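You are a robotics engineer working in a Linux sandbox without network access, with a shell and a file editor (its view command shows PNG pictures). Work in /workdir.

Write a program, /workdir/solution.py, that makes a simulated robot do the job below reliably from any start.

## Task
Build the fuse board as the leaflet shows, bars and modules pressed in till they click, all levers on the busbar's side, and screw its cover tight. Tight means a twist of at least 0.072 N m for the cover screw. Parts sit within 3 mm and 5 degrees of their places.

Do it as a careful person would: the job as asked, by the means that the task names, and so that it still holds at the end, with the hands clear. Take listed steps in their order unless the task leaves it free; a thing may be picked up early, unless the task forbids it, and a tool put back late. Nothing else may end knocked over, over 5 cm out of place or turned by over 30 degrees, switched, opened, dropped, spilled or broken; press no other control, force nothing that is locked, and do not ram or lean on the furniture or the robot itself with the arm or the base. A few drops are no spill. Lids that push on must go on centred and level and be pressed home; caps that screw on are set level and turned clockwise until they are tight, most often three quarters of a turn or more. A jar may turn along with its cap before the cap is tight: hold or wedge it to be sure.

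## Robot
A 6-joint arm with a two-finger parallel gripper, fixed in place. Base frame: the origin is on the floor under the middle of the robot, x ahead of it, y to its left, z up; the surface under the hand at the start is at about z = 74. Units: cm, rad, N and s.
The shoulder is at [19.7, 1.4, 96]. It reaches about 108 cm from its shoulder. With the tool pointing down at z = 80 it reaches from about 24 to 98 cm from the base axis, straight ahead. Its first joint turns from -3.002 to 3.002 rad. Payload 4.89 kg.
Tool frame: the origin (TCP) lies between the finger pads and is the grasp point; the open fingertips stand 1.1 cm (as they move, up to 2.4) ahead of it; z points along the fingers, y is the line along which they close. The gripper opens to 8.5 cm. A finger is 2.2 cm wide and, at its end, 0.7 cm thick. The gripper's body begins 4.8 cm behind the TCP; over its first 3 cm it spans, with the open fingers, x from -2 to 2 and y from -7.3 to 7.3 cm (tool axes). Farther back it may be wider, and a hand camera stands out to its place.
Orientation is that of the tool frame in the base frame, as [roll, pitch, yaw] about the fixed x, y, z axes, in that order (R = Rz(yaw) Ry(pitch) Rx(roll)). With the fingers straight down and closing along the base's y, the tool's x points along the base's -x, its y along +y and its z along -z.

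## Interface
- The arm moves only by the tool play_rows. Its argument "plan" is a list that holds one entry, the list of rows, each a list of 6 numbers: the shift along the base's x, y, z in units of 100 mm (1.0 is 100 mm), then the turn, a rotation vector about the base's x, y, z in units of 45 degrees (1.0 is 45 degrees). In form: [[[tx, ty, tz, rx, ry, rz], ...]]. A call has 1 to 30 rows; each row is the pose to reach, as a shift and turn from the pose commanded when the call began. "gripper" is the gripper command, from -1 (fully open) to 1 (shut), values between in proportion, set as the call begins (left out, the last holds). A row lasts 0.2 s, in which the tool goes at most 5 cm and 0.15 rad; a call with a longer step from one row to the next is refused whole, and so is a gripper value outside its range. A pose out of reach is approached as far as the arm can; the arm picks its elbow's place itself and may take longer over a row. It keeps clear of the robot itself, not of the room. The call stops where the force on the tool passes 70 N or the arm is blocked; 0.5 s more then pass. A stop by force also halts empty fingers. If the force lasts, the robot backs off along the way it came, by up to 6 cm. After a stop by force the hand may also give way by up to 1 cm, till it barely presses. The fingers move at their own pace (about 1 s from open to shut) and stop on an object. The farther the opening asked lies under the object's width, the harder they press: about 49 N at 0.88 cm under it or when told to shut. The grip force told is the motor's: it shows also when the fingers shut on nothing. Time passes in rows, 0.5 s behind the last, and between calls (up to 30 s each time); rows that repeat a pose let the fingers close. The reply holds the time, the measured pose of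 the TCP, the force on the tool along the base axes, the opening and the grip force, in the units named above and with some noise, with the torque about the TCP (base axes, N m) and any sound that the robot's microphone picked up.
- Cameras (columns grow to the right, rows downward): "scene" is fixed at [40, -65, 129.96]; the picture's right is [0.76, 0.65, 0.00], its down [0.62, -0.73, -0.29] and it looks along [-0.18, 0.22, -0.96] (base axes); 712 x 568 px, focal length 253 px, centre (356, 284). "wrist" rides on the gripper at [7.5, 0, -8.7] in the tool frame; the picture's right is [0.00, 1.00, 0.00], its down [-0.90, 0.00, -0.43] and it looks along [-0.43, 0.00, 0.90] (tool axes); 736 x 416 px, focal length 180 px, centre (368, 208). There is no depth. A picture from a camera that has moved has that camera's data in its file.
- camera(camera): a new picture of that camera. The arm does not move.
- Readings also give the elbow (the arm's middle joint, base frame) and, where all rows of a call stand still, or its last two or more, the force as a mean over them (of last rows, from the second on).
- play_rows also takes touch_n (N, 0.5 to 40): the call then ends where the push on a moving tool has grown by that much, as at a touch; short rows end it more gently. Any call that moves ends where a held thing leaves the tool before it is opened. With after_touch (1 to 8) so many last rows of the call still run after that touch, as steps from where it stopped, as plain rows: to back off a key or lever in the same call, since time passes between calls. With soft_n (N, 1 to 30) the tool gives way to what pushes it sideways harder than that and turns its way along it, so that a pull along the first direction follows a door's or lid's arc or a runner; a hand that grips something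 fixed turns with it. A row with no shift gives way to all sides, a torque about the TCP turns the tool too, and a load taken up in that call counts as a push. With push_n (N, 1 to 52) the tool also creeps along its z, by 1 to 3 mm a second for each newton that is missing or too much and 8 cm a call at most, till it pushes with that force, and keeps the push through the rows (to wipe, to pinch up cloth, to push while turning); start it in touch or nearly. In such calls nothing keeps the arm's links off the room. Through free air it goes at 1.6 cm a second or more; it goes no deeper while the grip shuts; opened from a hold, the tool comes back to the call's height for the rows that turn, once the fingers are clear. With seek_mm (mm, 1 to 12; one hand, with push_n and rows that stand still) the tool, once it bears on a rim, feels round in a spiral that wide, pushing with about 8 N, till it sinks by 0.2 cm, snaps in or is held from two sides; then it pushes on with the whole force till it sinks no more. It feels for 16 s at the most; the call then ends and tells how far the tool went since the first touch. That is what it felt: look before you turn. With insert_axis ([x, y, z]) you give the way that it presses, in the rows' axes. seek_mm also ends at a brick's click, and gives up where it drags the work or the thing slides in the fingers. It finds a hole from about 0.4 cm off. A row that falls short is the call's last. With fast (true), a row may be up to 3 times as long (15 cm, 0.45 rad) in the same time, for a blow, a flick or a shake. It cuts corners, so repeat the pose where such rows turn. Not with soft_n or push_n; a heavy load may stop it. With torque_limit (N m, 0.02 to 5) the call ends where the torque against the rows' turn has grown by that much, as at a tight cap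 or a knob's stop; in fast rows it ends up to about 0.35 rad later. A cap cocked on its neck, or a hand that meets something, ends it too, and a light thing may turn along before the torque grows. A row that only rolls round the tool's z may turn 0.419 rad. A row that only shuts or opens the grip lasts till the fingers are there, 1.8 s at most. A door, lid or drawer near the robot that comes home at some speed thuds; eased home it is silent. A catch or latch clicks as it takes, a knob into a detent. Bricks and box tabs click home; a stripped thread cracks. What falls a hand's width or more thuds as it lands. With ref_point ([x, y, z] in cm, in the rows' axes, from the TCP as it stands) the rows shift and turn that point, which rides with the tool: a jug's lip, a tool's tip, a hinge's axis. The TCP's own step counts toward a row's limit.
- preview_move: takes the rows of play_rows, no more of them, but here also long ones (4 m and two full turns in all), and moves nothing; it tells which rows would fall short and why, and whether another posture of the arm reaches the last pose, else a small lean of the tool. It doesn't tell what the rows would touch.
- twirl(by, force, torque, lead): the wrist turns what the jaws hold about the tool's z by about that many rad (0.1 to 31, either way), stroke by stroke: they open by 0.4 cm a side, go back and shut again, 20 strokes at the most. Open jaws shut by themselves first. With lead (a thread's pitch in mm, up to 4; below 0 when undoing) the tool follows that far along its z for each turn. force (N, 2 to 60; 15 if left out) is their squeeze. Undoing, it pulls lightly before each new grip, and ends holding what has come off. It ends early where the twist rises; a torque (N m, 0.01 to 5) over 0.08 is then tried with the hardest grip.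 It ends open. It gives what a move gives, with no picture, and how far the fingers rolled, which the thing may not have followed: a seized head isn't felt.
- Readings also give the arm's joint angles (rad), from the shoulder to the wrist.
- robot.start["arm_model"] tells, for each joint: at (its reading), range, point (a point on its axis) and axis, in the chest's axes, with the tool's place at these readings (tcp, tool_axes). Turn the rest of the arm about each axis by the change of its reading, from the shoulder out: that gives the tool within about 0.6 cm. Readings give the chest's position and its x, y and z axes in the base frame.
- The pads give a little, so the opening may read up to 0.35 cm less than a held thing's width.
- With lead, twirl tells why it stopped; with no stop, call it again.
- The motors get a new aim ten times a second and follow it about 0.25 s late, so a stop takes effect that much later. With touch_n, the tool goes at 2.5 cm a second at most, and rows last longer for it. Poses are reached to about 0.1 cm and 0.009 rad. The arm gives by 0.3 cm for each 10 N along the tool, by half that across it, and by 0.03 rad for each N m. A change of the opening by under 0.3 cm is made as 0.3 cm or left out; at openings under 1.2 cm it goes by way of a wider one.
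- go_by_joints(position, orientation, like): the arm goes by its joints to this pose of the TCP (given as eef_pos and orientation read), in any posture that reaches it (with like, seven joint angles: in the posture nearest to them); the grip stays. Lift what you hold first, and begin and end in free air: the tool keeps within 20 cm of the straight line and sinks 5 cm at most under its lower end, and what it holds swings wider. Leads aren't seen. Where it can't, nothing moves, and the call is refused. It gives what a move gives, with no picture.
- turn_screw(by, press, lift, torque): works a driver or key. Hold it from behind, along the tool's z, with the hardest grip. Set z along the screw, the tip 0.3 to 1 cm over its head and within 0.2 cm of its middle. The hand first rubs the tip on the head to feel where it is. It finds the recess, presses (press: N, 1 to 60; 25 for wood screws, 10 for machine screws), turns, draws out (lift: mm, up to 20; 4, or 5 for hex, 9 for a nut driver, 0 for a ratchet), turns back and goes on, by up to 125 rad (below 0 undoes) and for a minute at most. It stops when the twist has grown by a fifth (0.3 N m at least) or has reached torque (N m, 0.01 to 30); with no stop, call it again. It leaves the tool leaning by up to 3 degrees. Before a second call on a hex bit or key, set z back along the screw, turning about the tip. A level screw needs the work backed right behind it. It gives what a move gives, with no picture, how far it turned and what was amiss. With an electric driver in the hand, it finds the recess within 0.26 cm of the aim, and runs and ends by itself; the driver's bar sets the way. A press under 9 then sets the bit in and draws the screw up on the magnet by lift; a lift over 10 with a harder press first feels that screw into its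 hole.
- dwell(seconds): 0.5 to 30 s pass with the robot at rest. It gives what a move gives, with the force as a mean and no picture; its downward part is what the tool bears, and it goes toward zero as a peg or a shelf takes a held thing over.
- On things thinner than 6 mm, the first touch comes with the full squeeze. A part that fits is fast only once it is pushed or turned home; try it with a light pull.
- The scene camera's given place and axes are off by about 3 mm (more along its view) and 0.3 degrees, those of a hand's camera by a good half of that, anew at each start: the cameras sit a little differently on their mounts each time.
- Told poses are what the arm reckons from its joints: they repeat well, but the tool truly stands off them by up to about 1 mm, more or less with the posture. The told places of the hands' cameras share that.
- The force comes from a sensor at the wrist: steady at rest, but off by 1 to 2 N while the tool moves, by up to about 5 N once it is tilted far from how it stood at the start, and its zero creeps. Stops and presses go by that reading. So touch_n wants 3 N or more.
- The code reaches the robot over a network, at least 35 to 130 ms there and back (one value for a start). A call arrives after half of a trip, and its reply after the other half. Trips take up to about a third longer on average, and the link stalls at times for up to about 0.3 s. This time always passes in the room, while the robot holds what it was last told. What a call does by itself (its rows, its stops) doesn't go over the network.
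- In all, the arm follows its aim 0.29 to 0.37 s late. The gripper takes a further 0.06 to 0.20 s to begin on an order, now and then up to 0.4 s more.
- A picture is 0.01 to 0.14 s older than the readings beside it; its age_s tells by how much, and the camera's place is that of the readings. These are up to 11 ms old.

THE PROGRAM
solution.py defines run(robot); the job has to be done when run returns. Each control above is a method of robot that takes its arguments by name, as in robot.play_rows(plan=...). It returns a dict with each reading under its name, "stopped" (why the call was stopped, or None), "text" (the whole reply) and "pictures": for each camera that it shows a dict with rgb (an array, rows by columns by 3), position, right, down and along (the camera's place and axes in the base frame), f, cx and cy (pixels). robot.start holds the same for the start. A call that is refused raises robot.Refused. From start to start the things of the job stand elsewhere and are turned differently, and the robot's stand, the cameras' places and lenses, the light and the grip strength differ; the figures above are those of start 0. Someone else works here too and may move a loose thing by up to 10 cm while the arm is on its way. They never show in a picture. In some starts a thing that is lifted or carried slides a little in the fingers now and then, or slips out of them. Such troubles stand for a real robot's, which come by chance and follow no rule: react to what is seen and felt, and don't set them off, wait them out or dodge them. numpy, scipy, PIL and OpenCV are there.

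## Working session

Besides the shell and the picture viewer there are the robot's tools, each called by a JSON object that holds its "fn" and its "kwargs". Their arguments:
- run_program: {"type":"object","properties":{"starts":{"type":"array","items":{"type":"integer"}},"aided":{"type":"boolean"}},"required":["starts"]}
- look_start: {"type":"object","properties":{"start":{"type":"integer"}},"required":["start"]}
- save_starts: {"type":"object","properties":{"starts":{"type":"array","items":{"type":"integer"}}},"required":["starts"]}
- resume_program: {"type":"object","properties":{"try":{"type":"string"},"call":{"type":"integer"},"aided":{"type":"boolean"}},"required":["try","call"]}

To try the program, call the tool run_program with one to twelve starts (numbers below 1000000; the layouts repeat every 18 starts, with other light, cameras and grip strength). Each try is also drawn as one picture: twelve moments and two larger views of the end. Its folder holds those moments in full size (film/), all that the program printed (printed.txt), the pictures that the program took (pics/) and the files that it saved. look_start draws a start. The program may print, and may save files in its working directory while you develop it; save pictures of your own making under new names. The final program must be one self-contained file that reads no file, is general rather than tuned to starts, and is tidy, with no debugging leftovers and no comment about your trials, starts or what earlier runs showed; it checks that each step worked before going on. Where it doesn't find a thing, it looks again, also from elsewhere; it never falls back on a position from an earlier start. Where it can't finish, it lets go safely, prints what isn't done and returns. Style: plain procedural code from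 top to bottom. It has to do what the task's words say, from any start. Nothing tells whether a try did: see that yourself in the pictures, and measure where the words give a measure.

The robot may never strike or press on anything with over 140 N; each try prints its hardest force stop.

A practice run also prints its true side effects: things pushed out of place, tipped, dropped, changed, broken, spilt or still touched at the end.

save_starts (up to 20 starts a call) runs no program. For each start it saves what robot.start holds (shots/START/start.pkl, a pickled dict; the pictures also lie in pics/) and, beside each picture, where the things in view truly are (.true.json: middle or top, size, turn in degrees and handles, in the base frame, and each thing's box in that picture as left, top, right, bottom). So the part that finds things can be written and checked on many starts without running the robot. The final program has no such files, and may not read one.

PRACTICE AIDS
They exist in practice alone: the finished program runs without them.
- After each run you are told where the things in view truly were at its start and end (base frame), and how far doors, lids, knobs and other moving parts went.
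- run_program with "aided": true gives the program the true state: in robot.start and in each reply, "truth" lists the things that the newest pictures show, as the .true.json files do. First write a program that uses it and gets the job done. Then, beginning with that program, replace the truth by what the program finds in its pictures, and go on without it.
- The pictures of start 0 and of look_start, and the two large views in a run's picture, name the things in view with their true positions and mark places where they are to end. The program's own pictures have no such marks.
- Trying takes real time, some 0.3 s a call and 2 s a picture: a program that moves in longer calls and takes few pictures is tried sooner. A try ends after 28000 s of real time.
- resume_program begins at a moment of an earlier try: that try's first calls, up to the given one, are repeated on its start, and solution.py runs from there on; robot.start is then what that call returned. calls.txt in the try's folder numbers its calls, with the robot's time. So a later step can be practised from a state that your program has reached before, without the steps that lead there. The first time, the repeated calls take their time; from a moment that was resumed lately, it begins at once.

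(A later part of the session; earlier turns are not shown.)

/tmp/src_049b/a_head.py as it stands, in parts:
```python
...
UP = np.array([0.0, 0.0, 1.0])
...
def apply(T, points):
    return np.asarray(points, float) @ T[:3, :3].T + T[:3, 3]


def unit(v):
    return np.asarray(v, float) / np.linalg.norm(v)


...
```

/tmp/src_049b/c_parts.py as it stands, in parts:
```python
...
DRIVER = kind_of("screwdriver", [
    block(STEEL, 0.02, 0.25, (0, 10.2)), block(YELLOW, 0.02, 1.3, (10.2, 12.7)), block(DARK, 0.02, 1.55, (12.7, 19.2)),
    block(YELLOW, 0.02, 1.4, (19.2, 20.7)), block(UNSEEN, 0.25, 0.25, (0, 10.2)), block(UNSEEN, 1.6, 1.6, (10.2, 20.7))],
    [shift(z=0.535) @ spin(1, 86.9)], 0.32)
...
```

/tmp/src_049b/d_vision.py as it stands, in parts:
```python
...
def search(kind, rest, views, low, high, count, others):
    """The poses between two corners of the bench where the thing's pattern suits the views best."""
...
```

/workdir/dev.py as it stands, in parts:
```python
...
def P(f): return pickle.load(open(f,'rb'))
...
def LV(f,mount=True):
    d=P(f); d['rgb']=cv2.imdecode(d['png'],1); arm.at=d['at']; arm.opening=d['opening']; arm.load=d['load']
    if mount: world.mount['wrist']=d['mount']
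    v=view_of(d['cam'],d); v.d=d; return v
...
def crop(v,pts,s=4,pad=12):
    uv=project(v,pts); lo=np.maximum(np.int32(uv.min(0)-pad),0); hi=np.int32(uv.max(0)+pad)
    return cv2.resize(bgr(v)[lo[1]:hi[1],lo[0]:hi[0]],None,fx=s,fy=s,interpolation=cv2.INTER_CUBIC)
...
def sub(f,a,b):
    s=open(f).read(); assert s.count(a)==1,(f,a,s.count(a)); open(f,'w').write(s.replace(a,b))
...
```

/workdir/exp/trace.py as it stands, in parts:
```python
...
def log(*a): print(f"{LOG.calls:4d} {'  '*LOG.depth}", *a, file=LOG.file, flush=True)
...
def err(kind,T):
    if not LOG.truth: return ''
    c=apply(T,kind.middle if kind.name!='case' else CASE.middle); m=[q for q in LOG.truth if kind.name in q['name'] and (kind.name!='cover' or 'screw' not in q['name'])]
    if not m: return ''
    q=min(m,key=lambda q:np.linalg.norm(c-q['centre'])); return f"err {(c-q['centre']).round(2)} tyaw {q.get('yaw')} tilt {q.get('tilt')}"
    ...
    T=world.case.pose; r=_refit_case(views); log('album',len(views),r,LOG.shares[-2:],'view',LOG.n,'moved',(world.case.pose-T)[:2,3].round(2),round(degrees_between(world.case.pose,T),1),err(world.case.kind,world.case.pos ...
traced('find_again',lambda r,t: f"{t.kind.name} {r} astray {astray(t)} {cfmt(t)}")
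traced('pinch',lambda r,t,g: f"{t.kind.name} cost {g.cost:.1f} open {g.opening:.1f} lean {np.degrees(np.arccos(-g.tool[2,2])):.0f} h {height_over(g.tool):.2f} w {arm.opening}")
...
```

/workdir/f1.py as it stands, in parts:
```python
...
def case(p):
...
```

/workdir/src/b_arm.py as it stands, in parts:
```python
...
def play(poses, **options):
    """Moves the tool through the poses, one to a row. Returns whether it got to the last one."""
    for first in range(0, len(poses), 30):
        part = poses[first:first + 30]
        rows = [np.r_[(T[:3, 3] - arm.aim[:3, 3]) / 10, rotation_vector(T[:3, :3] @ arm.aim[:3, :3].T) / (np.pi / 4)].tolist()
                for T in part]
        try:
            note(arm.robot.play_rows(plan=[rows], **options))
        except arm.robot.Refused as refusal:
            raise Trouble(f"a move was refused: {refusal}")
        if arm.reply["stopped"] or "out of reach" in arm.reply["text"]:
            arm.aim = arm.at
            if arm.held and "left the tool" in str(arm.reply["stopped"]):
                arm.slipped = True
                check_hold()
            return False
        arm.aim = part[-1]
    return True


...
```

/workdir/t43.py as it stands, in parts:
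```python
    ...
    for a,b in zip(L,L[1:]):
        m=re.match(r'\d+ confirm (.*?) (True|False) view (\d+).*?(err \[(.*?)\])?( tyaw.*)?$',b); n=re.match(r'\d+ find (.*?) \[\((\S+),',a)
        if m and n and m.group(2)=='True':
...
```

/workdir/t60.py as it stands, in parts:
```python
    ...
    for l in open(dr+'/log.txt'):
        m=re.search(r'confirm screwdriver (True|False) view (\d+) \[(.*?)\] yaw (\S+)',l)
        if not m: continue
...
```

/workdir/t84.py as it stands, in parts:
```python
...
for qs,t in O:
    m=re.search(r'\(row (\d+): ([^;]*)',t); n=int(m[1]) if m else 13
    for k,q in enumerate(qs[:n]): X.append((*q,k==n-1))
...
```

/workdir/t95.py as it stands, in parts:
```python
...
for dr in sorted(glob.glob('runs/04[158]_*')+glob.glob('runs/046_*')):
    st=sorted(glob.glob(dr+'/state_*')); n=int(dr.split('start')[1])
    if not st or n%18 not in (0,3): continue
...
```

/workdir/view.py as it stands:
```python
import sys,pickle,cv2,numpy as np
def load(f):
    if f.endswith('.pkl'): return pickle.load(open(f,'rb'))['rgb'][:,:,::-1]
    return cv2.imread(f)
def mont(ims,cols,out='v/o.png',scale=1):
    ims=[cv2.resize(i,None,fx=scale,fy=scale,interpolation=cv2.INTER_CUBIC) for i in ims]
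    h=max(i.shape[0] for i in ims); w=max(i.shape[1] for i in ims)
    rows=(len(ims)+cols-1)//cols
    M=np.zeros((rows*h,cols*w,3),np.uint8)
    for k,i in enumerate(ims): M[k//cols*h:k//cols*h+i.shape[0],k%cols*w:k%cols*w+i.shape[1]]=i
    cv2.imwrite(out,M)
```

```bash
cd /workdir && ./lg 050_start139 1270 1312 170 | head; cat > t102.py <<'E'
from dev import *
ims=[]
for n,p in ((206,None),(208,None),(209,None),(215,(73.3,-32.5,75.2)),(335,(73.3,-32.5,75.2)),(408,(73.3,-32.5,75.2))):
    v=LV(f'runs/050_start139/view_{n:03d}.pkl')
    T=[t[1] for t in v.d['things'] if t[0]=='screwdriver']
    q=[q for q in v.d['truth'] if 'screwdriver' in q['name']]
    print(n,q and {k:q[0][k] for k in q[0] if k not in('name',)})
    c=np.array(p) if p else apply(T[0],DRIVER.middle)
    im=crop(v,c+np.array([[8,8,0],[-8,-8,0],[8,-8,0],[-8,8,0]]),s=3,pad=5)
    ims.append(cv2.resize(im,(420,int(420*im.shape[0]/im.shape[1])))[:420])
mont(ims,3)
E
python t102.py
```

```text
1271 touch 0.65 over aim; z 10.9 F [0.8 1.7 0.4]
1273 head_height 0.75
1273 set_screw DONE screw t 2682 real 2525 cpu 124 mem 505
1282 album 4 True [0.57, 0.57] view 203 moved [-0.06 -0.05] 0.0 err [-0.18 -0.03 0. ] tyaw -42.0 tilt 0
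1284 album 1 True [0.87, 0.87] view 204 moved [-0.01 0.01] 0.0 err [-0.19 -0.03 0. ] tyaw -42.0 tilt 0
1287 confirm screwdriver True view 205 [84.93 19.38 74.54] yaw 28.7 up [-1. 0. 0.05] 
1287 plan screwdriver last False w 3.26 back [-0.97 0. -0.26] open 4.9/4.9 to [ 63.67 -21.02 74.54] yaw -105.0 up [-1. 0. 0.05] q [-0.7 0.7 1.8 2.6 1.9 1.1]
1290 refit screwdriver True 0.53 view 206 moved [ 0.04 -0.07] 0.6 
1297 pick screwdriver w 3.36 grip 35.4
1300 grip [0.46, 0.53] view 207 changed [0. 0. 0.] 0.0 
206 []
208 []
209 []
215 []
335 {'centre': [74.9, -32.9, 75.1], 'size': [20.4, 3.4, 3.1], 'yaw': -138.0, 'tilt': 115, 'foot_top_z': [71.6, 78.6], 'handles': [[79.0, -29.1, 75.8]]}
408 {'centre': [74.9, -32.9, 75.1], 'size': [20.4, 3.4, 3.1], 'yaw': -138.0, 'tilt': 115, 'foot_top_z': [71.6, 78.6], 'handles': [[79.0, -29.1, 75.8]]}
```

View /workdir/v/o.png

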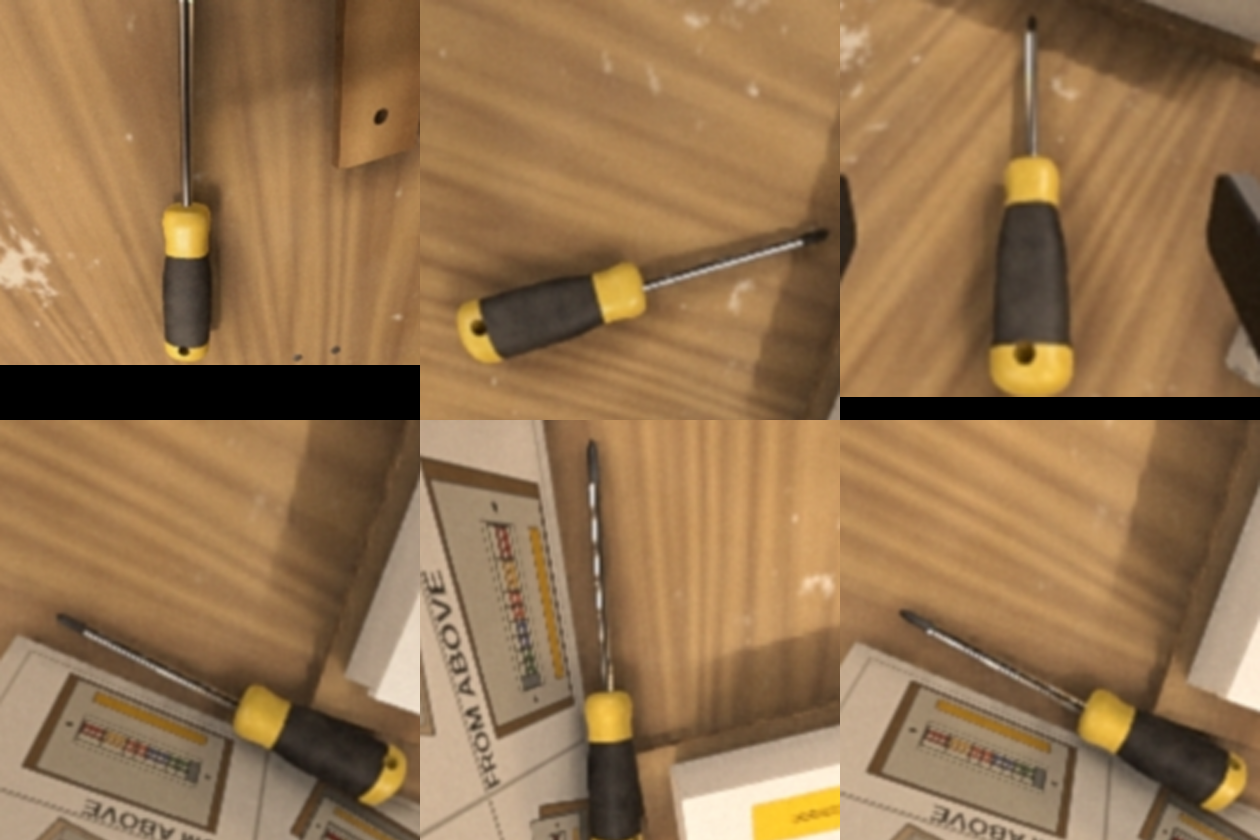

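```bash
cd /workdir && for d in runs/050*; do echo "$(basename $d): $(grep -E 'pick screwdriver|find_tip' $d/log.txt | sed 's/  */ /g' | awk '/pick/{printf "| P%s/%s ", $5,$7} /find_tip/{for(i=1;i<=NF;i++){if($i=="lean")l=$(i+1); if($i=="len")n=$(i+1); if($i=="w")w=$(i+1)}; printf "%s,%s,%s ", l,n,w}')"; done | cut -c1-420; ./lg 050_start137 1230 1420 170 | grep -v album | tail -40
```

```text
050_start137: | P3.36/55.1 | P3.2/48.7 24.5,16.85,3.2 0.6,17.10,3.2 2.0,17.89,3.2 0.9,18.14,3.2 0.9,18.14,3.2 
050_start138: | P3.36/53.3 30.2,16.17,3.36 -0.1,16.00,3.21 0.1,15.95,3.16 2.2,15.71,3.16 0.3,15.69,3.16 0.7,15.63,3.16 31.9,15.11,3.16 
050_start139: | P3.36/35.4 | P2.9/22.0 23.5,16.34,2.87 | P3.39/36.1 30.3,16.29,3.36 0.4,15.95,3.25 1.4,15.63,2.9 1.2,15.62,2.9 1.9,14.90,2.9 0.6,14.88,2.9 0.4,14.88,2.9 0.6,14.87,2.9 30.9,14.89,2.9 | P3.01/29.4 
050_start141: | P3.36/37.0 | P3.36/38.6 30.3,16.34,3.36 0.3,16.10,3.26 0.7,16.05,3.23 1.1,16.04,3.2 30.9,15.84,3.17 | P3.36/37.7 
050_start142: 
050_start144: | P3.37/45.9 | P3.32/44.9 30.7,16.27,3.32 0.6,16.06,3.16 2.0,15.22,3.16 0.9,15.20,3.16 2.0,14.18,3.13 2.0,14.18,3.13 | P3.37/45.6 
050_start145: | P3.36/37.5 | P3.36/38.8 30.6,16.26,3.36 0.2,16.07,3.33 0.7,16.04,3.26 1.2,16.00,3.2 30.9,15.80,3.17 | P3.33/37.6 
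050_start146: | P3.37/37.3 | P3.37/37.6 29.9,16.17,3.37 0.2,15.98,3.32 0.3,15.96,3.28 0.7,15.89,3.25 30.6,15.67,3.16 | P3.32/34.3 
050_start148: | P3.33/44.5 | P3.39/48.0 30.2,16.37,3.36 0.1,16.23,3.15 1.8,15.12,3.15 -0.8,14.71,3.15 -0.8,14.18,3.12 -0.0,14.13,3.12 -0.0,14.12,3.12 -0.0,14.12,3.12 | P3.36/45.4 
050_start149: | P3.36/53.7 30.6,16.44,3.29 0.2,16.24,3.15 0.2,17.16,3.2 0.2,17.16,3.2 0.3,17.17,3.2 0.4,17.53,3.2 0.5,17.53,3.2 0.7,17.88,3.2 30.3,17.59,3.2 | P3.36/50.6 30.4,16.32,3.36 0.1,16.11,3.15 1.3,15.40,3.15 30.7,15.21,3.15 
1275 find_tip tip [ 0.17 0.05 18.55] lean 0.6 len 17.10 w 3.2 view 214
1275 swivel tip [ 0.17 0.05 18.55] lean 0.6 len 17.10 w 3.2 view 214
1280 screw turned 5.986 twist -0.03 tip [11.67 -0.24 8.71] None real 2632
1283 screw turned 0.524 twist -0.02 tip [11.77 -0.22 8.57] None real 2749
1286 screw turned 7.906 twist 0.00 tip [11.81 -0.34 8.52] None real 2820
1289 screw turned 0.89 twist -0.02 tip [12.01 -0.37 8.82] None real 2919
1293 . [ 54.93 -43.57 101.11] F [ 0.3 -0.9 1.2] w 3.2 the twist has grown []
1293 screw turned 11.921 twist -0.22 tip [11.71 0.3 8.57] the twist has grown real 3029
1298 touch 3.27 over aim; z 27.02 F [ 0.4 -1.6 0.2]
1299 drive done
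1306 touch 2.59 over aim; z 26.45 F [ 0.5 0.1 -0.3]
1311 touch 2.53 over aim; z 26.39 F [ 0.7 -1.3 1.1]
1315 touch 2.37 over aim; z 26.24 F [-0.4 -1.7 0.8]
1320 touch 2.61 over aim; z 26.47 F [0.6 0.1 0.1]
1321 find_tip tip [ 0.63 0.07 19.33] lean 2.0 len 17.89 w 3.2 view 215
1323 touch 2.49 over aim; z 27.03 F [ 0.2 -1. 0.3]
1330 touch 2.53 over aim; z 26.42 F [ 0.8 0.1 -0.6]
1333 touch 2.47 over aim; z 26.35 F [ 0.2 -0.8 1.9]
1338 touch 2.73 over aim; z 26.62 F [-0.1 -0.8 1.4]
1343 touch 2.74 over aim; z 26.63 F [1. 0.1 0.5]
1347 touch 2.69 over aim; z 26.57 F [ 0.2 -0.6 1.1]
1350 touch 2.71 over aim; z 26.6 F [-0.4 -1.2 0.8]
1351 find_tip tip [ 0.28 -0.02 19.58] lean 0.9 len 18.14 w 3.2 view 215
1351 swivel tip [ 0.28 -0.02 19.58] lean 0.9 len 18.14 w 3.2 view 215
1357 screw turned 7.889 twist -0.01 tip [-11.46 -0.14 8.95] None real 3291
1360 screw turned 12.113 twist -0.03 tip [-11.16 -0.44 9.34] None real 3404
1363 . [ 70.98 -26.81 102.05] F [ 0.25 -0.75 3.23] w 2.5 the bit has found no recess []
1363 screw turned 0.0 twist 0.01 tip [-11.58 0.02 8.48] the bit has found no recess real 3516
1368 touch 3.25 over aim; z 28.04 F [ 0.6 -0.9 0.1]
1374 touch 2.73 over aim; z 27.57 F [0.4 0. 0.1]
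1379 touch 2.75 over aim; z 27.6 F [ 0.9 -1.2 1.2]
1379 find_tip TROUBLE the screwdriver slipped out of the fingers
1379 swivel TROUBLE the screwdriver slipped out of the fingers
1379 drive TROUBLE the screwdriver slipped out of the fingers
1379 tighten TROUBLE the screwdriver slipped out of the fingers
1382 . [ 54.14 -28.22 103.6 ] F [ 0.7 -0.4 0.9] w 4.32 None ['heard: thud, thud']
1393 any 2 screwdriver case 4 score 0.01 [ 7.4 -23.4 8.7] tilt 143 
1399 confirm screwdriver False view 223 [ 58.67 -30.81 81.94] yaw 45.7 up [ 0.06 -0.25 0.97] 
1407 any 3 screwdriver bench 4 score 0.05 [-13.7 -1.7 3.7] tilt 69 
1415 any 4 screwdriver bench 4 score 0.05 [-18. 2.4 2.6] tilt 74 
```

```bash
cd /workdir && ./lg 050_start144 1290 1480 150 | grep -v "album" | awk '/drive done/{c++} c>=2' | head -50; echo; ./lg 050_start149 1400 1800 150 | grep -E "screw turned|find_tip|TROUBLE|pick|head_h" | cut -c1-120 | head -50
```

```text
1392 drive done
1402 touch 2.47 over aim; z 22.73 F [ 1. -1.1 1.3]
1405 touch 2.6 over aim; z 22.85 F [-0.6 -1.4 1.7]
1408 touch 2.58 over aim; z 22.84 F [ 0.3 0.1 -0.4]
1411 touch 2.48 over aim; z 22.74 F [ 1. -1.3 1.3]
1412 find_tip tip [ 0.48 0.03 15.62] lean 2.0 len 14.18 w 3.13 view 189
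1416 touch 2.44 over aim; z 23.27 F [ 0.4 -0.3 0.1]
1424 touch 2.16 over aim; z 21.82 F [-1. -2.2 3.2]
1428 find_tip TROUBLE the screwdriver did not meet the cover
1428 swivel TROUBLE the screwdriver did not meet the cover
1428 tighten TROUBLE the screwdriver did not meet the cover
1431 grip [0.59, 0.59] view 190 changed [0. 0. 0.] 0.0 
1433 touch 5.36 over aim; z 8.27 F [-0.2 -5.4 6.1]
1439 recover done
1445 touch 0.26 over aim; z 10.51 F [ 0.7 -0.1 -0.1]
1447 head_height 0.36
1451 touch 0.26 over aim; z 10.51 F [ 0.8 -0.2 0.6]
1453 head_height 0.36
1453 tighten DONE t 3330 real 3443 cpu 118 mem 496
1455 confirm screwdriver True view 192 [ 80.28 -18.16 74.54] yaw -159.5 up [-1. 0. 0.05] 
1457 confirm screwdriver True view 193 [ 80.32 -18.14 74.54] yaw -159.5 up [-1. 0. 0.05] 
1457 plan screwdriver last True w 3.26 back [-1. 0. 0.] open 4.9/4.9 to [ 75.57 -19.02 74.57] yaw 49.0 up [-1. 0. 0.05] q [-0.3 0.9 1.2 2.1 1.5 2. ]
1460 refit screwdriver True 0.39 view 194 moved [-0.04 0.1 ] 0.3 
1467 pick screwdriver w 3.37 grip 45.6
1470 grip [0.5, 0.39] view 195 changed [0. 0. 0.] 0.0 
1473 touch 0.61 over aim; z 2.83 F [ 1.2 -0.5 0. ]
1480 confirm screwdriver True view 196 [ 75.81 -19.14 74.54] yaw 49.0 up [-1. 0. 0.05] 
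1480 put_back DONE t 3387 real 3485 cpu 119 mem 496

1410 find_tip tip [ 0.07 -0.06 18.61] lean 0.2 len 17.16 w 3.2 view 238
1417 screw turned 10.21 twist -0.02 tip [-12.16 -0.37 8.13] it turns freely and follows no thread real 3290
1438 find_tip tip [ 0.05 -0.06 18.61] lean 0.2 len 17.16 w 3.2 view 239
1443 screw turned 6.859 twist -0.03 tip [-11.85 -0.63 8.14] it turns freely and follows no thread real 3423
1470 find_tip tip [ 0.09 -0.08 18.61] lean 0.3 len 17.17 w 3.2 view 240
1475 screw turned 0.0 twist -0.01 tip [-11.83 0.12 8.91] the bit has found no recess real 3565
1502 find_tip tip [ 0.13 -0.11 18.98] lean 0.4 len 17.53 w 3.2 view 241
1508 screw turned 10.402 twist -0.02 tip [-11.54 -0.64 8.18] it turns freely and follows no thread real 3686
1534 find_tip tip [ 0.16 -0.02 18.98] lean 0.5 len 17.53 w 3.2 view 242
1541 screw turned 3.683 twist -0.01 tip [-11.76 0.4 8.83] the bit has found no recess real 3871
1549 drive TROUBLE a screw did not get tight
1549 tighten TROUBLE a screw did not get tight
1571 find_tip tip [ 0.21 0.13 19.33] lean 0.7 len 17.88 w 3.2 view 244
1591 find_tip tip [ 8.88 0.09 16.63] lean 30.3 len 17.59 w 3.2 view 244
1615 head_height 0.74
1629 pick screwdriver w 3.36 grip 50.6
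1647 find_tip tip [ 8.25 -0.12 15.53] lean 30.4 len 16.32 w 3.36 view 250
1669 find_tip tip [ 0.04 -0.04 17.56] lean 0.1 len 16.11 w 3.15 view 250
1674 screw turned 14.957 twist -0.02 tip [-11.43 0.09 8.49] None real 4330
1677 screw turned 16.074 twist 0.00 tip [-11.47 0.09 8.29] None real 4440
1680 screw turned 1.065 twist -0.01 tip [-11.44 0.1 8.3 ] None real 4518
1683 screw turned 4.555 twist -0.01 tip [-12.11 0.02 8.11] None real 4617
1687 screw turned 0.541 twist 0.01 tip [-11.39 0.18 7.71] the twist has grown real 4649
1727 find_tip tip [ 0.34 -0.12 16.84] lean 1.3 len 15.40 w 3.15 view 252
1754 find_tip tip [ 7.78 0.03 14.52] lean 30.7 len 15.21 w 3.15 view 252
1773 head_height 0.33
1780 head_height 0.33
```

```bash
cd /workdir && cat > t103.py <<'E'
from dev import *
import re
for dr in sorted(glob.glob('runs/04[68]_*')+glob.glob('runs/050_*')):
    L=open(dr+'/log.txt').read().split('\n'); st=sorted(glob.glob(dr+'/state_*'))
    if not st: continue
    w=P(st[0]); out=w['outline']; case=w['things'][0][1]
    for i,l in enumerate(L):
        if 'left the tool' in l:
            p=np.array(re.search(r'\[(.*?)\]',l).group(1).split(),float); row=re.search(r'row (\d+)',l).group(1)
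            nxt=[m for m in L[i:i+4] if 'TROUBLE' in m]
            if not nxt or 'slipped' not in nxt[0]: continue
            fa=[m for m in L[i:] if 'find_again' in m]
            name=re.search(r'the (.*) slipped',nxt[0]).group(1); fa=[m for m in fa if name in m]
            pk=[m for m in L[:i] if ' pick ' in m or ' pinch ' in m][-1].split()
            if fa:
                q=apply(case,np.array(re.search(r'\[(.*?)\]',fa[0]).group(1).split(),float)); d=np.linalg.norm((q-p)[:2]); ok='True astray' in fa[0]
            else: d,ok=-1,False
            print(dr[5:].replace('_start',':'),name[:10].ljust(10),nxt[0].split()[1][:7].ljust(7),'calls',int(l.split()[0])-int(pk[0]),'row',row,'w',pk[-3],'F',pk[-1],'z %.0f'%(p[2]-74),'edge %.0f'%cv2.pointPolygonTest(out,tuple(p[:2]),True),'went %.0f'%d if ok else 'LOST')
E
python t103.py
```

```text
046:120 neutral ba put     calls 1 row 5 w 8.01 F 21.3 z 14 edge 6 went 3
046:120 earth bar  install calls 1 row 13 w 0.88 F 38.9 z 16 edge 16 went 3
046:120 earth bar  rescue  calls 3 row 6 w -0.21 F 8.01 z 11 edge 14 went 2
046:120 cable entr install calls 1 row 12 w 1.41 F 24.4 z 16 edge 10 went 5
046:120 green leve install calls 1 row 22 w 4.49 F 26.6 z 19 edge 33 went 4
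046:120 screw      put     calls 4 row 25 w 0.88 F 40.5 z 5 edge 11 went 1
046:123 screwdrive put     calls 1 row 5 w 3.32 F 57.6 z 15 edge 13 went 3
046:123 screwdrive swivel  calls 1 row 6 w 3.36 F 60.6 z 16 edge 19 went 6
046:124 neutral ba install calls 1 row 24 w 0.92 F 20.9 z 16 edge 20 went 9
046:124 cover      install calls 1 row 4 w 6.8 F 54.0 z 15 edge 26 went 0
046:125 cover      install calls 1 row 4 w 6.78 F 66.0 z 15 edge 25 went 0
046:131 blanking m install calls 1 row 13 w 4.48 F 21.9 z 19 edge 20 went 5
048:126 neutral ba pick    calls 42 row 5 w 1.22 F 45.2 z 4 edge 4 went 1
048:126 orange lev pick    calls 42 row 5 w 4.48 F 21.9 z 9 edge 16 went 1
048:128 earth bar  put     calls 1 row 11 w 2.49 F 33.4 z 15 edge 19 went 5
048:128 blue lever install calls 1 row 5 w 4.49 F 30.6 z 19 edge 17 went 1
048:128 screw      put     calls 4 row 12 w 0.88 F 40.5 z 10 edge 19 went 5
048:130 busbar     put     calls 1 row 22 w 2.6 F 57.2 z 20 edge 14 went 9
048:130 busbar     pick    calls 25 row 5 w -0.19 F 2.65 z 5 edge 12 went 0
048:130 neutral ba pick    calls 22 row 5 w the F bar z 5 edge 20 went 0
048:130 earth leak put     calls 1 row 7 w 4.52 F 29.0 z 16 edge 17 went 7
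048:130 blue lever install calls 1 row 11 w 4.48 F 28.6 z 19 edge 27 went 6
048:130 screwdrive swivel  calls 1 row 5 w 3.4 F 55.9 z 15 edge 21 went 19
048:134 green leve pick    calls 43 row 5 w 4.48 F 33.9 z 9 edge 18 went 0
048:135 screw      put     calls 1 row 20 w 0.89 F 35.9 z 15 edge 22 went 9
050:137 earth bar  put     calls 2 row 12 w 8.0 F 19.0 z 14 edge 10 went 6
050:137 earth bar  put     calls 4 row 12 w 8.0 F 18.5 z 10 edge 11 went 3
050:137 blue lever install calls 1 row 9 w 4.48 F 27.2 z 19 edge 20 went 10
050:138 neutral ba put     calls 5 row 6 w 7.99 F 17.9 z 12 edge 11 went 13
050:138 screw      set_scr calls 1 row 21 w 0.88 F 25.0 z 15 edge 21 went 8
050:139 earth bar  put     calls 6 row 12 w 8.01 F 17.7 z 9 edge 10 went 5
050:139 screwdrive swivel  calls 23 row 14 w 2.9 F 22.0 z 25 edge 27 went 18
050:142 cable entr put     calls 1 row 30 w 4.6 F 23.6 z 15 edge 5 LOST
050:144 earth bar  put     calls 4 row 6 w 8.01 F 28.8 z 12 edge 10 went 7
050:148 cable entr install calls 1 row 21 w 1.41 F 17.0 z 17 edge 28 went 3
050:148 cable entr put     calls 5 row 30 w -0.13 F 4.68 z 14 edge 11 went 2
050:148 blanking m put     calls 1 row 11 w 4.47 F 19.7 z 15 edge 11 went 5
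050:148 blanking m rescue  calls 3 row 5 w -0.16 F 1.77 z 11 edge 8 went 2
050:149 green leve pick    calls 45 row 5 w 4.49 F 29.3 z 9 edge 24 went 1
050:149 cover      install calls 1 row 5 w 6.81 F 60.6 z 15 edge 19 went 0
```

```bash
cd /workdir && cat > t104.py <<'E'
from dev import *
import re
for dr in sorted(glob.glob('runs/049_*')+glob.glob('runs/050_*')):
    L=open(dr+'/log.txt').read().split('\n'); st=sorted(glob.glob(dr+'/state_*'))
    w=P(st[-1]); case=w['things'][0][1]; base=w['base']; err=None; out=[]
    for l in L:
        if ' album ' in l and 'err' in l: err=np.array(re.search(r'err \[(.*?)\]',l).group(1).split(),float)
        if 'find_tip tip' in l: out.append('|')
        if 'screw turned' in l:
            tip=np.array(re.search(r'tip \[(.*?)\]',l).group(1).split(),float); t=float(l.split()[3]); r='T' if 'twist has' in l else 'n' if 'None' in l else 'X'
            hole=np.array([np.sign(tip[0])*11.7,0,0]); d=case[:3,:3]@(tip-hole); d[2]=0
            rad=unit((apply(case,hole)-base)*(1,1,0)); tan=np.cross(UP,rad)
            out.append(f"{r}{t:.0f}({d@rad:.2f},{d@tan:.2f},{tip[2]-7.7:.1f})")
    if out: print(dr[-3:],'caseerr',(-err@rad).round(2),(-err@tan).round(2),re.sub(r'(\| )+','| ',' '.join(out)).replace('0.','.'))
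E
python t104.py
```

```text
126 caseerr 0.07 0.08 | n12(-.11,.16,.9) n14(-.13,.22,.7) T12(-.05,.08,.0) | n14(-.09,.16,.9) n12(.01,.13,.7) T11(.06,.02,.0) | |
128 caseerr -0.0 0.01 | n14(-.21,-.01,.9) n13(-.18,-.02,1.0) n9(-.23,-.05,1.4) T0(-.04,-.14,.7) | n8(-.15,-.18,.9) n14(-.07,-.22,.8) n2(-.01,-.39,1.2) X0(.17,-.17,.9) | X17(-1.92,-1.09,.5) X0(-.18,.16,-.0) | X4(.20,-.09,.4) T2(.23,.02,.1) | |
130 caseerr 0.07 0.15 | n13(-.25,-.08,.8) n14(-.29,-.10,.7) T11(-.06,.11,.1) | n2(-.59,-.07,.4) n16(.41,.06,.8) n14(.34,-.01,.6) T7(.22,-.08,.0) | |
136 caseerr 0.1 0.07 | n8(-.03,.17,.9) n1(-.05,.14,.9) n14(-.13,.12,.7) T12(.12,.04,.0) | n15(-.11,.23,.9) n12(-.10,.19,.8) T10(-.10,.14,.0) | |
140 caseerr 0.14 0.09 | n14(-.09,.02,.9) X3(.20,.30,.3) n12(-1.45,-.23,.4) X15(-1.10,.28,.5) X0(-.39,.10,-.1) | n14(.04,.09,.6) T5(.11,.06,.0) | n1(.09,.21,1.0) n14(.02,.19,.9) n12(.08,.25,.7) n2(.05,.18,.7) T9(.20,.13,.1) | |
137 caseerr -0.04 0.03 | n6(-.24,.04,1.0) n1(-.22,-.06,.9) n8(-.35,-.09,.8) n1(-.39,-.29,1.1) T12(.30,-.03,.9) | n8(-.22,-.17,1.2) n12(-.61,-.33,1.6) X0(-.03,-.12,.8)
138 caseerr -0.05 0.2 | n16(-.12,.19,.8) n16(-.11,.16,.6) T7(.04,.21,.0) | n8(-1.43,-.63,.3) X0(.09,.05,.8) | n9(.63,.26,.4) n14(-.17,.16,.8) n1(-.12,.03,.8) n1(-.20,.06,.7) n12(-.17,.01,.6) T4(.05,-.00,-.0) | |
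139 caseerr 0.19 0.05 | n8(.07,-.06,.9) n15(.00,-.13,.7) n12(-.10,-.09,.5) T5(.41,-.20,-.3) | n8(.25,-.08,.9) n14(.28,-.12,.8) X6(.08,-.19,-.1) | X11(-.87,-.51,.5) | T4(.29,.08,.1) | |
141 caseerr -0.01 0.02 | n8(-.14,.00,.9) n16(-.15,.00,.7) T12(.05,-.18,.0) | n12(-.18,.09,.9) n16(-.21,.12,.7) T10(-.13,-.03,.0) | |
144 caseerr -0.08 -0.02 | n16(-.19,-.05,.8) n14(-.24,-.07,.7) T8(-.00,-.30,-.3) | n16(-.28,-.14,.8) n13(-.46,-.16,.4) n10(-.34,-.16,.0) T1(-.22,-.34,-.5) |
145 caseerr 0.03 -0.01 | n8(-.09,.09,1.0) n13(-.17,.04,.8) T15(-.10,-.00,.0) | n14(-.04,.04,.9) n14(-.09,.01,.7) T9(.05,-.07,.0) | |
146 caseerr -0.01 -0.03 | n16(-.08,.06,.8) n14(-.09,.10,.6) T8(-.04,.09,.0) | n14(-.31,.17,.9) n12(-.38,.10,.7) T11(-.04,.01,.0) | |
148 caseerr -0.1 0.02 | n1(-.30,.02,1.1) n6(-.34,-.05,1.0) n10(-.35,-.03,.8) n14(-.47,-.13,.3) T6(-.13,-.47,-.6) | n15(-.00,-.09,.8) X1(.13,-.09,.4) | X0(.11,.13,.5) | n13(-.00,-.24,.6) T1(-.03,-.19,.1) |
149 caseerr 0.09 -0.11 | n9(.01,-.33,1.3) n5(-.08,-.43,1.5) n14(-.04,-.32,1.6) T4(.01,-.10,1.0) | X10(-.33,.49,.4) | X7(-.62,.20,.4) | X0(.13,.12,1.2) | X10(-.65,-.11,.5) | X4(.40,.03,1.1) | n15(.07,-.28,.8) n16(.07,-.24,.6) n1(.08,-.27,.6) n5(.05,.41,.4) T1(.16,-.32,.0) | |
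```

```bash
cd /workdir && ctx() { n=$(grep -m1 "$2" runs/050_start$1/log.txt | awk '{print $1}'); echo "== $1 $2"; ./lt 050_start$1 $((n-$3)) $((n+$4)) 175 | cut -c1-520 | tail -${5:-9}; }; ctx 145 "does not stand" 25 6; ctx 139 "passed its limit" 25 3; ctx 144 "passed its limit" 12 3 6;  ctx 137 "did not come down" 14 0 6; ctx 149 "did not come down" 14 0 6
```

```text
== 145 does not stand
 983 refit screw True 0.64 view 170 moved [0. 0.] 0.0 
 989 touch 0.29 over aim; z 2.0 F [0.6 1.2 1.5]
 992 pick screw w 0.9 grip 31.3
 994 grip [] view 171 changed [0. 0. 0.] 0.0 
 994 refit case True 0.55 view 171 moved [0.04 -0.03] 0.0 err [0.04 0.02 0. ] tyaw 145.0 tilt 0
-0.39[-11.68,-0.05]  998 seat screw h -0.39 off [0.02 -0.05]
1008 head_height 0.18
1008 set_screw TROUBLE the screw does not stand in its hole
1009 recover done
== 139 passed its limit
 726 install DONE earth leakage switch t 1508 real 1536 cpu 88 mem 418
 737 confirm orange lever breaker True view 119 [31.62 -29.22 74. ] yaw -135.6 up [0. 0. 1.] err [-0.08 -0.12 -0.03] tyaw -136.0 tilt 0
 737 plan orange lever breaker last True w 4.44 back [0. 0. 1.] open 6.0/6.0 to [74.29 -12.21 76.5 ] yaw -41.4 up [0. 0. 1.] q [-0.4 0.6 1.5 2.2 1.6 0.4]
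 740 refit orange lever breaker True 0.85 view 120 moved [0.05 -0.11] 0.1 err [-0.03 -0.24 -0.03] tyaw -136.0 tilt 0
 749 . [32.04 -29.02 83.19] F [0.7 1.7 3.1] w 4.03 stopped in row 5: the force on the tool passed its limit at 70 N (the readings are from after the stop); the commanded pose
 749 pick TROUBLE the orange lever breaker slipped out of the fingers
 749 install TROUBLE the orange lever breaker slipped out of the fingers
== 144 passed its limit
 999 pick cover w 6.8 grip 55.3
1001 grip [0.71, 0.76] view 155 changed [-0.13 0.02 -0. ] 0.0 err [0.11 -0.06 -0.04] tyaw 126.0 tilt 0
1001 refit case True 0.79 view 155 moved [-0.02 -0. ] 0.0 err [0.07 -0.12 0. ] tyaw 126.0 tilt 0
0.01[-0.04,-0.06] 1011 . [63.08 -48.73 83.77] F [-5.13 -3.77 13.22] w 6.8 stopped in row 3: the force on the tool passed its limit at 70 N (the readings are from after the stop); the commanded
1012 press False z 9.77
1012 seat cover h 0.17 off [-0.11 0.12]
== 137 did not come down
 463 refit main switch True 0.85 view 91 moved [0.02 -0.03] 0.1 err [0.04 -0.07 -0.02] tyaw -49.0 tilt 90
 470 pick main switch w 4.48 grip 28.9
 472 grip [0.18, 0.22] view 92 changed [0. 0. 0.] 0.0 err [0.02 -0.05 2.06] tyaw -93.0 tilt 90
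 474 touch 1.29 over aim; z 5.11 F [-0.2 0.3 -2.2]
 474 put TROUBLE the main switch did not come down on the bench
 474 install TROUBLE the main switch did not come down on the bench
== 149 did not come down
 811 refit blue lever breaker True 0.79 view 147 moved [0.12 -0.04] 0.2 err [0.1 0.06 -0.03] tyaw -111.0 tilt 0
 818 pick blue lever breaker w 4.53 grip 29.3
 820 grip [0.68, 0.77] view 148 changed [-0.01 0.18 0. ] 0.0 err [0.2 0.07 0.02] tyaw -90.0 tilt 0
 823 touch 1.54 over aim; z 8.19 F [-1. -0.5 0.7]
 823 put TROUBLE the blue lever breaker did not come down on the bench
 823 install TROUBLE the blue lever breaker did not come down on the bench
```

```bash
cd /workdir && ctx() { n=$(grep -m1 "$2" runs/050_start$1/log.txt | awk '{print $1}'); echo "== $1 $2"; ./lt 050_start$1 $((n-$3)) $((n+$4)) 175 | cut -c1-520 | tail -${5:-9}; }; ctx 142 "did not go into" 120 0 7; ctx 144 "did not go into" 120 0 6; ctx 146 "missed" 18 8 9; ctx 149 "missed" 18 8 9; ctx 148 "get down" 18 22 14; ctx 142 "no longer" 8 8 7
```

```text
== 142 did not go into
 123 plan busbar last True w 1.2 back [0. 0. 1.] open 2.8/2.1 to [56.03 -49.11 77.25] yaw -143.4 up [0. 0. 1.] q [-1. 0.7 1.5 2.2 1.6 1.5]
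 126 refit busbar True 0.76 view 43 moved [-0.04 -0.04] 0.2 err [-0.67 0.77 0. ] tyaw 135.0 tilt 0
 134 pick busbar w 1.2 grip 36.7
 136 grip [0.37, 0.54] view 44 changed [0.04 -0.04 0. ] 0.0 err [0.83 0.66 -0.02] tyaw 36.0 tilt 0
 136 refit case True 0.56 view 44 moved [0.08 0.09] 0.0 err [0.22 0.11 0. ] tyaw 37.0 tilt 0
0.44[-1.83,-5.9] 0.43[-1.81,-6.43] 0.40[-1.89,-6.49] 0.36[-1.94,-6.32] 0.42[-1.68,-6.48] 0.37[-1.73,-6.37]  242 seat TROUBLE the busbar did not go into its place
 242 install TROUBLE the busbar did not go into its place
== 144 did not go into
 119 refit neutral bar True 0.49 view 33 moved [-0.1 -0.02] 2.4 err [0.3 -0.95 0.02] tyaw 105.0 tilt 0
 126 pick neutral bar w 0.88 grip 34.9
 129 grip [0.57, 0.43] view 34 changed [-0.09 0.01 0. ] 0.0 err [0.67 -0.91 -0.02] tyaw 126.0 tilt 0
 129 refit case True 0.71 view 34 moved [0.04 0.02] 0.0 err [0.12 -0.04 0. ] tyaw 126.0 tilt 0
0.51[5.64,7.06] 0.50[5.68,6.6] 0.50[5.58,6.53] 0.52[5.58,6.71] 0.49[5.67,6.47] 0.50[5.71,6.68]  229 seat TROUBLE the neutral bar did not go into its place
 229 install TROUBLE the neutral bar did not go into its place
== 146 missed
 137 . [88.32 14.87 76.28] F [-1.58 3.64 9.09] w 3.84 stopped in row 2: the held thing left the tool; the commanded pose is now the measured one []
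 148 pick TROUBLE the fingers missed the neutral bar
 148 install TROUBLE the fingers missed the neutral bar
 149 recover done
 154 confirm neutral bar False view 37 [90.16 15.26 74.6 ] yaw -75.2 up [0. 1. 0.] err [6.18 6.25 0. ] tyaw -78.0 tilt 90
== 149 missed
 324 . [75.81 1.61 76.24] F [-0.68 -0.3 10.16] w 4.99 stopped in row 3: the held thing left the tool; the commanded pose is now the measured one []
 338 pick TROUBLE the fingers missed the earth bar
 338 install TROUBLE the fingers missed the earth bar
 339 recover done
 343 confirm earth bar False view 72 [74.33 2.94 74.6 ] yaw 46.2 up [0. 1. 0.] err [1.71 9.59 0. ] tyaw 43.0 tilt 90
== 148 get down
 261 touch 0.87 over aim; z 2.72 F [3.8 -3.4 1. ]
 261 pick TROUBLE the fingers did not get down beside the earth bar
 261 install TROUBLE the fingers did not get down beside the earth bar
 262 recover done
 266 confirm earth bar True view 62 [70.82 -7.47 74.6 ] yaw -91.5 up [0. 1. 0.] err [-0.11 -3.04 0. ] tyaw -91.0 tilt 90
 266 plan earth bar last False w 8.0 back [0. 0.71 0.71] open 8.5/8.5 to [70.99 -10.01 74. ] yaw 135.0 up [0. 0. 1.] q [-0.7 0.7 2. 2.8 0.8 1.8]
 269 refit earth bar True 0.39 view 63 moved [0.03 -0.1 ] 1.1 err [-0.07 -3.16 0. ] tyaw -91.0 tilt 90
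 274 touch 0.7 over aim; z 2.55 F [3.8 -3.6 0.5]
 274 pick TROUBLE the fingers did not get down beside the earth bar
 274 install TROUBLE the fingers did not get down beside the earth bar
 275 recover done
 279 confirm earth bar True view 65 [70.98 -4.44 74.6 ] yaw -90.2 up [0. 1. 0.] err [-0.04 -0.04 0. ] tyaw -91.0 tilt 90
 279 plan earth bar last False w 8.0 back [0. 0.71 0.71] open 8.5/8.5 to [70.99 -10.01 74. ] yaw -135.0 up [0. 0. 1.] q [-0.5 1.1 0.9 1.2 1.3 0.2]
 282 refit earth bar True 0.72 view 66 moved [0.03 0.03] 0.3 err [-0.01 -0.01 0. ] tyaw -91.0 tilt 90
== 142 no longer
 329 refit neutral bar False 0.34 view 58 moved [0. 0.] 0.0 err [0.01 -0.04 0.02] tyaw -165.0 tilt 0
 329 pick TROUBLE the neutral bar is no longer where it was seen
 329 install TROUBLE the neutral bar is no longer where it was seen
 330 recover done
 334 confirm neutral bar True view 60 [79. 9.95 74. ] yaw 14.9 up [0. 0. 1.] err [0. -0.05 0.02] tyaw -165.0 tilt 0
 334 plan neutral bar last True w 0.9 back [0. 0. 1.] open 2.5/2.5 to [54.22 -34.21 77.25] yaw -143.3 up [0. 0. 1.] q [-0.8 0.5 1.9 2.4 1.6 1.7]
 337 refit neutral bar True 0.42 view 61 moved [0.02 -0.09] 0.7 err [0.03 -0.14 0.02] tyaw -165.0 tilt 0
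```

```bash
cd /workdir && ./lg 050_start146 105 137 150 | tail -9; ./lg 050_start149 295 324 150 | tail -9; ./lg 050_start148 235 260 150 | tail -7;  ./lg 050_start144 108 118 150 | tail -4; ./lg 050_start142 108 124 150 | tail -4; ./lg 050_start145 1009 1030 150; for d in runs/049* runs/050*; do grep -E "seat screw|tap TROUBLE the screw|head_height|album" $d/log.txt | sed 's/  */ /g' | awk -v d=${d: -3} '/seat screw/{s=$5; n=1} /tap TROUBLE/{s="slip"; n=1} /head_height/&&n==1{h=$3; n=2} /album/&&n==2{match($0,/moved \[[^]]*\] [0-9.]*/); printf "%s:%s/%s/%s; ", d,s,h,substr($0,RSTART+6,RLENGTH-6); n=0}'; done
```

```text
 107 grip [0.73, 0.75] view 33 changed [-0.07 -0.04 0. ] 0.0 err [-0.11 0.02 -0.04] tyaw -75.0 tilt 90
 112 touch 0.57 over aim; z 2.56 F [-0.1 0.4 0.9]
 119 confirm neutral bar True view 34 [90.27 15.24 74.6 ] yaw -75.2 up [0. 1. 0.] err [-0.01 0.03 0. ] tyaw -75.0 tilt 90
 119 plan neutral bar last False w 8.0 back [0. 0.71 0.71] open 8.5/8.5 to [89. 15.01 74. ] yaw 150.0 up [0. 0. 1.] q [-0.2 1. 1.4 2.7 0.8 2. ]
 122 refit neutral bar True 0.83 view 35 moved [-0.11 0.03] 0.0 err [-0.12 0.05 0. ] tyaw -75.0 tilt 90
 137 . [88.32 14.87 76.28] F [-1.58 3.64 9.09] w 3.84 stopped in row 2: the held thing left the tool; the commanded pose is now the measured one []
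 295 grip [0.52, 0.53] view 68 changed [-0.06 0.07 -0. ] 0.0 err [-0.04 0.05 0.05] tyaw 45.0 tilt 90
 298 touch 0.66 over aim; z 2.82 F [ 0.4 -0.4 -0.6]
 305 confirm earth bar True view 69 [74.12 2.83 74.6 ] yaw 46.4 up [0. 1. 0.] err [ 0.01 -0.01 0. ] tyaw 45.0 tilt 90
 305 plan earth bar last False w 8.0 back [0. 0.71 0.71] open 8.5/8.5 to [75. 2. 74.] yaw 105.0 up [0. 0. 1.] q [-0.3 0.8 2. 3.6 1.2 -0.4]
 308 refit earth bar True 0.69 view 70 moved [0.21 0.11] 0.2 err [0.21 0.09 0. ] tyaw 45.0 tilt 90
 324 . [75.81 1.61 76.24] F [-0.68 -0.3 10.16] w 4.99 stopped in row 3: the held thing left the tool; the commanded pose is now the measured one []
 237 pick earth bar w 2.49 grip 19.3
 240 grip [0.63, 0.61] view 58 changed [0.1 0.04 0. ] 0.0 err [ 0.03 -0. 0.08] tyaw -90.0 tilt 90
 244 touch 0.67 over aim; z 2.77 F [ 0.7 -1.1 0.8]
 251 confirm earth bar True view 59 [ 72.28 -10.01 74.6 ] yaw -89.5 up [0. 1. 0.] err [-0.05 -0.02 0. ] tyaw -90.0 tilt 90
 251 plan earth bar last False w 8.0 back [0. 0.71 0.71] open 8.5/8.5 to [ 70.99 -10.01 74. ] yaw -135.0 up [0. 0. 1.] q [-0.5 1.1 0.9 1.2 1.3 0.2]
 254 refit earth bar True 0.67 view 60 moved [-0.01 0. ] 0.1 err [-0.06 -0.02 0. ] tyaw -90.0 tilt 90
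 109 touch 0.84 over aim; z 2.15 F [-0.8 -3.6 5.7]
 116 confirm neutral bar True view 32 [89.5 7.07 74. ] yaw -74.9 up [0. 0. 1.] err [ 0.4 -0.93 0.02] tyaw 105.0 tilt 0
 116 plan neutral bar last True w 0.9 back [0. 0. 1.] open 2.5/2.5 to [ 54.55 -48. 77.25] yaw -54.1 up [0. 0. 1.] q [-1. 0.7 1.6 2.2 1.6 -0. ]
 113 grip [0.55, 0.58] view 41 changed [-0.1 -0.06 -0. ] 0.0 err [-0.03 -0.03 -0.14] tyaw 135.0 tilt 0
 116 touch 0.45 over aim; z 2.75 F [-0.2 -0.8 0.7]
 123 confirm busbar True view 42 [78.37 4.81 74. ] yaw -45.5 up [0. 0. 1.] err [-0.63 0.81 0. ] tyaw 135.0 tilt 0
 123 plan busbar last True w 1.2 back [0. 0. 1.] open 2.8/2.1 to [ 56.03 -49.11 77.25] yaw -143.4 up [0. 0. 1.] q [-1. 0.7 1.5 2.2 1.6 1.5]
1009 recover done
1011 album 1 True [0.74, 0.74] view 172 moved [-0.44 -0.88] 3.6 err [0. 0.04 0. ] tyaw 141.0 tilt 0
1015 touch 0.69 over aim; z 10.94 F [1.1 0.6 1.5]
1017 head_height 0.79
1017 set_screw DONE screw t 2206 real 2103 cpu 118 mem 524
1026 album 4 True [0.55, 0.55] view 176 moved [-0.04 0. ] 0.1 err [-0.04 0.04 0. ] tyaw 141.0 tilt 0
1028 album 1 True [0.82, 0.82] view 177 moved [ 0.01 -0.02] 0.0 err [-0.03 0.03 0. ] tyaw 141.0 tilt 0
1030 confirm screwdriver True view 178 [70.38 -8.11 74.54] yaw 43.3 up [-1. 0. 0.05] 
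1030 plan screwdriver last False w 3.26 back [-1. 0. 0.] open 4.9/4.9 to [61.83 -2.04 74.54] yaw -60.0 up [-1. 0. 0.05] q [-0.4 0.7 1.7 2.4 1.6 0.6]
126:-0.29/0.86/[-0.03 0.03] 0.1; 126:-0.28/0.87/[-0.02 -0. ] 0.1; 128:-0.29/0.88/[ 0. -0.02] 0.1; 128:-0.27/0.86/[0.12 0.05] 0.4; 130:-0.33/0.88/[ 0.15 -0.14] 0.0; 130:-0.21/0.88/[-0.03 0.04] 0.1; 135:-0.33/0.11/[0.74 0.63] 0.6; 136:-0.39/0.87/[-0.02 0.07] 0.0; 136:-0.40/0.91/[ 0.02 -0.08] 0.2; 140:-0.32/0.87/[0.01 0.03] 0.1; 140:slip/0.87/[-0.08 -0.03] 0.1; 137:-0.31/0.82/[ 0.06 -0.08] 0.0; 137:-0.27/0.82/[-0.02 0. ] 0.1; 138:-0.40/0.79/[-0.08 0.01] 0.1; 138:-0.40/0.77/[ 0.09 -0.09] 0.1; 139:-0.42/0.71/[0.06 0.16] 0.0; 139:-0.34/0.75/[-0.06 -0.05] 0.0; 141:-0.29/0.86/[-0.09 0.05] 0.4; 141:-0.31/0.85/[ 0.13 -0.04] 0.1; 144:-0.30/0.84/[-0.01 -0.01] 0.0; 144:-0.28/0.85/[0.03 0.03] 0.2; 145:-0.31/0.81/[0.02 0.03] 0.0; 145:-0.39/0.18/[-0.44 -0.88] 3.6; 146:-0.42/0.74/[0.02 0.03] 0.0; 146:-0.42/0.75/[ 0.2 -0.23] 0.3; 148:-0.29/0.82/[ 0.16 -0.15] 0.2; 148:-0.32/0.81/[-0.02 -0.04] 0.2; 149:-0.30/0.81/[ 0.12 -0.17] 0.1; 149:-0.22/0.82/[-0.11 0.08] 0.1; 
```

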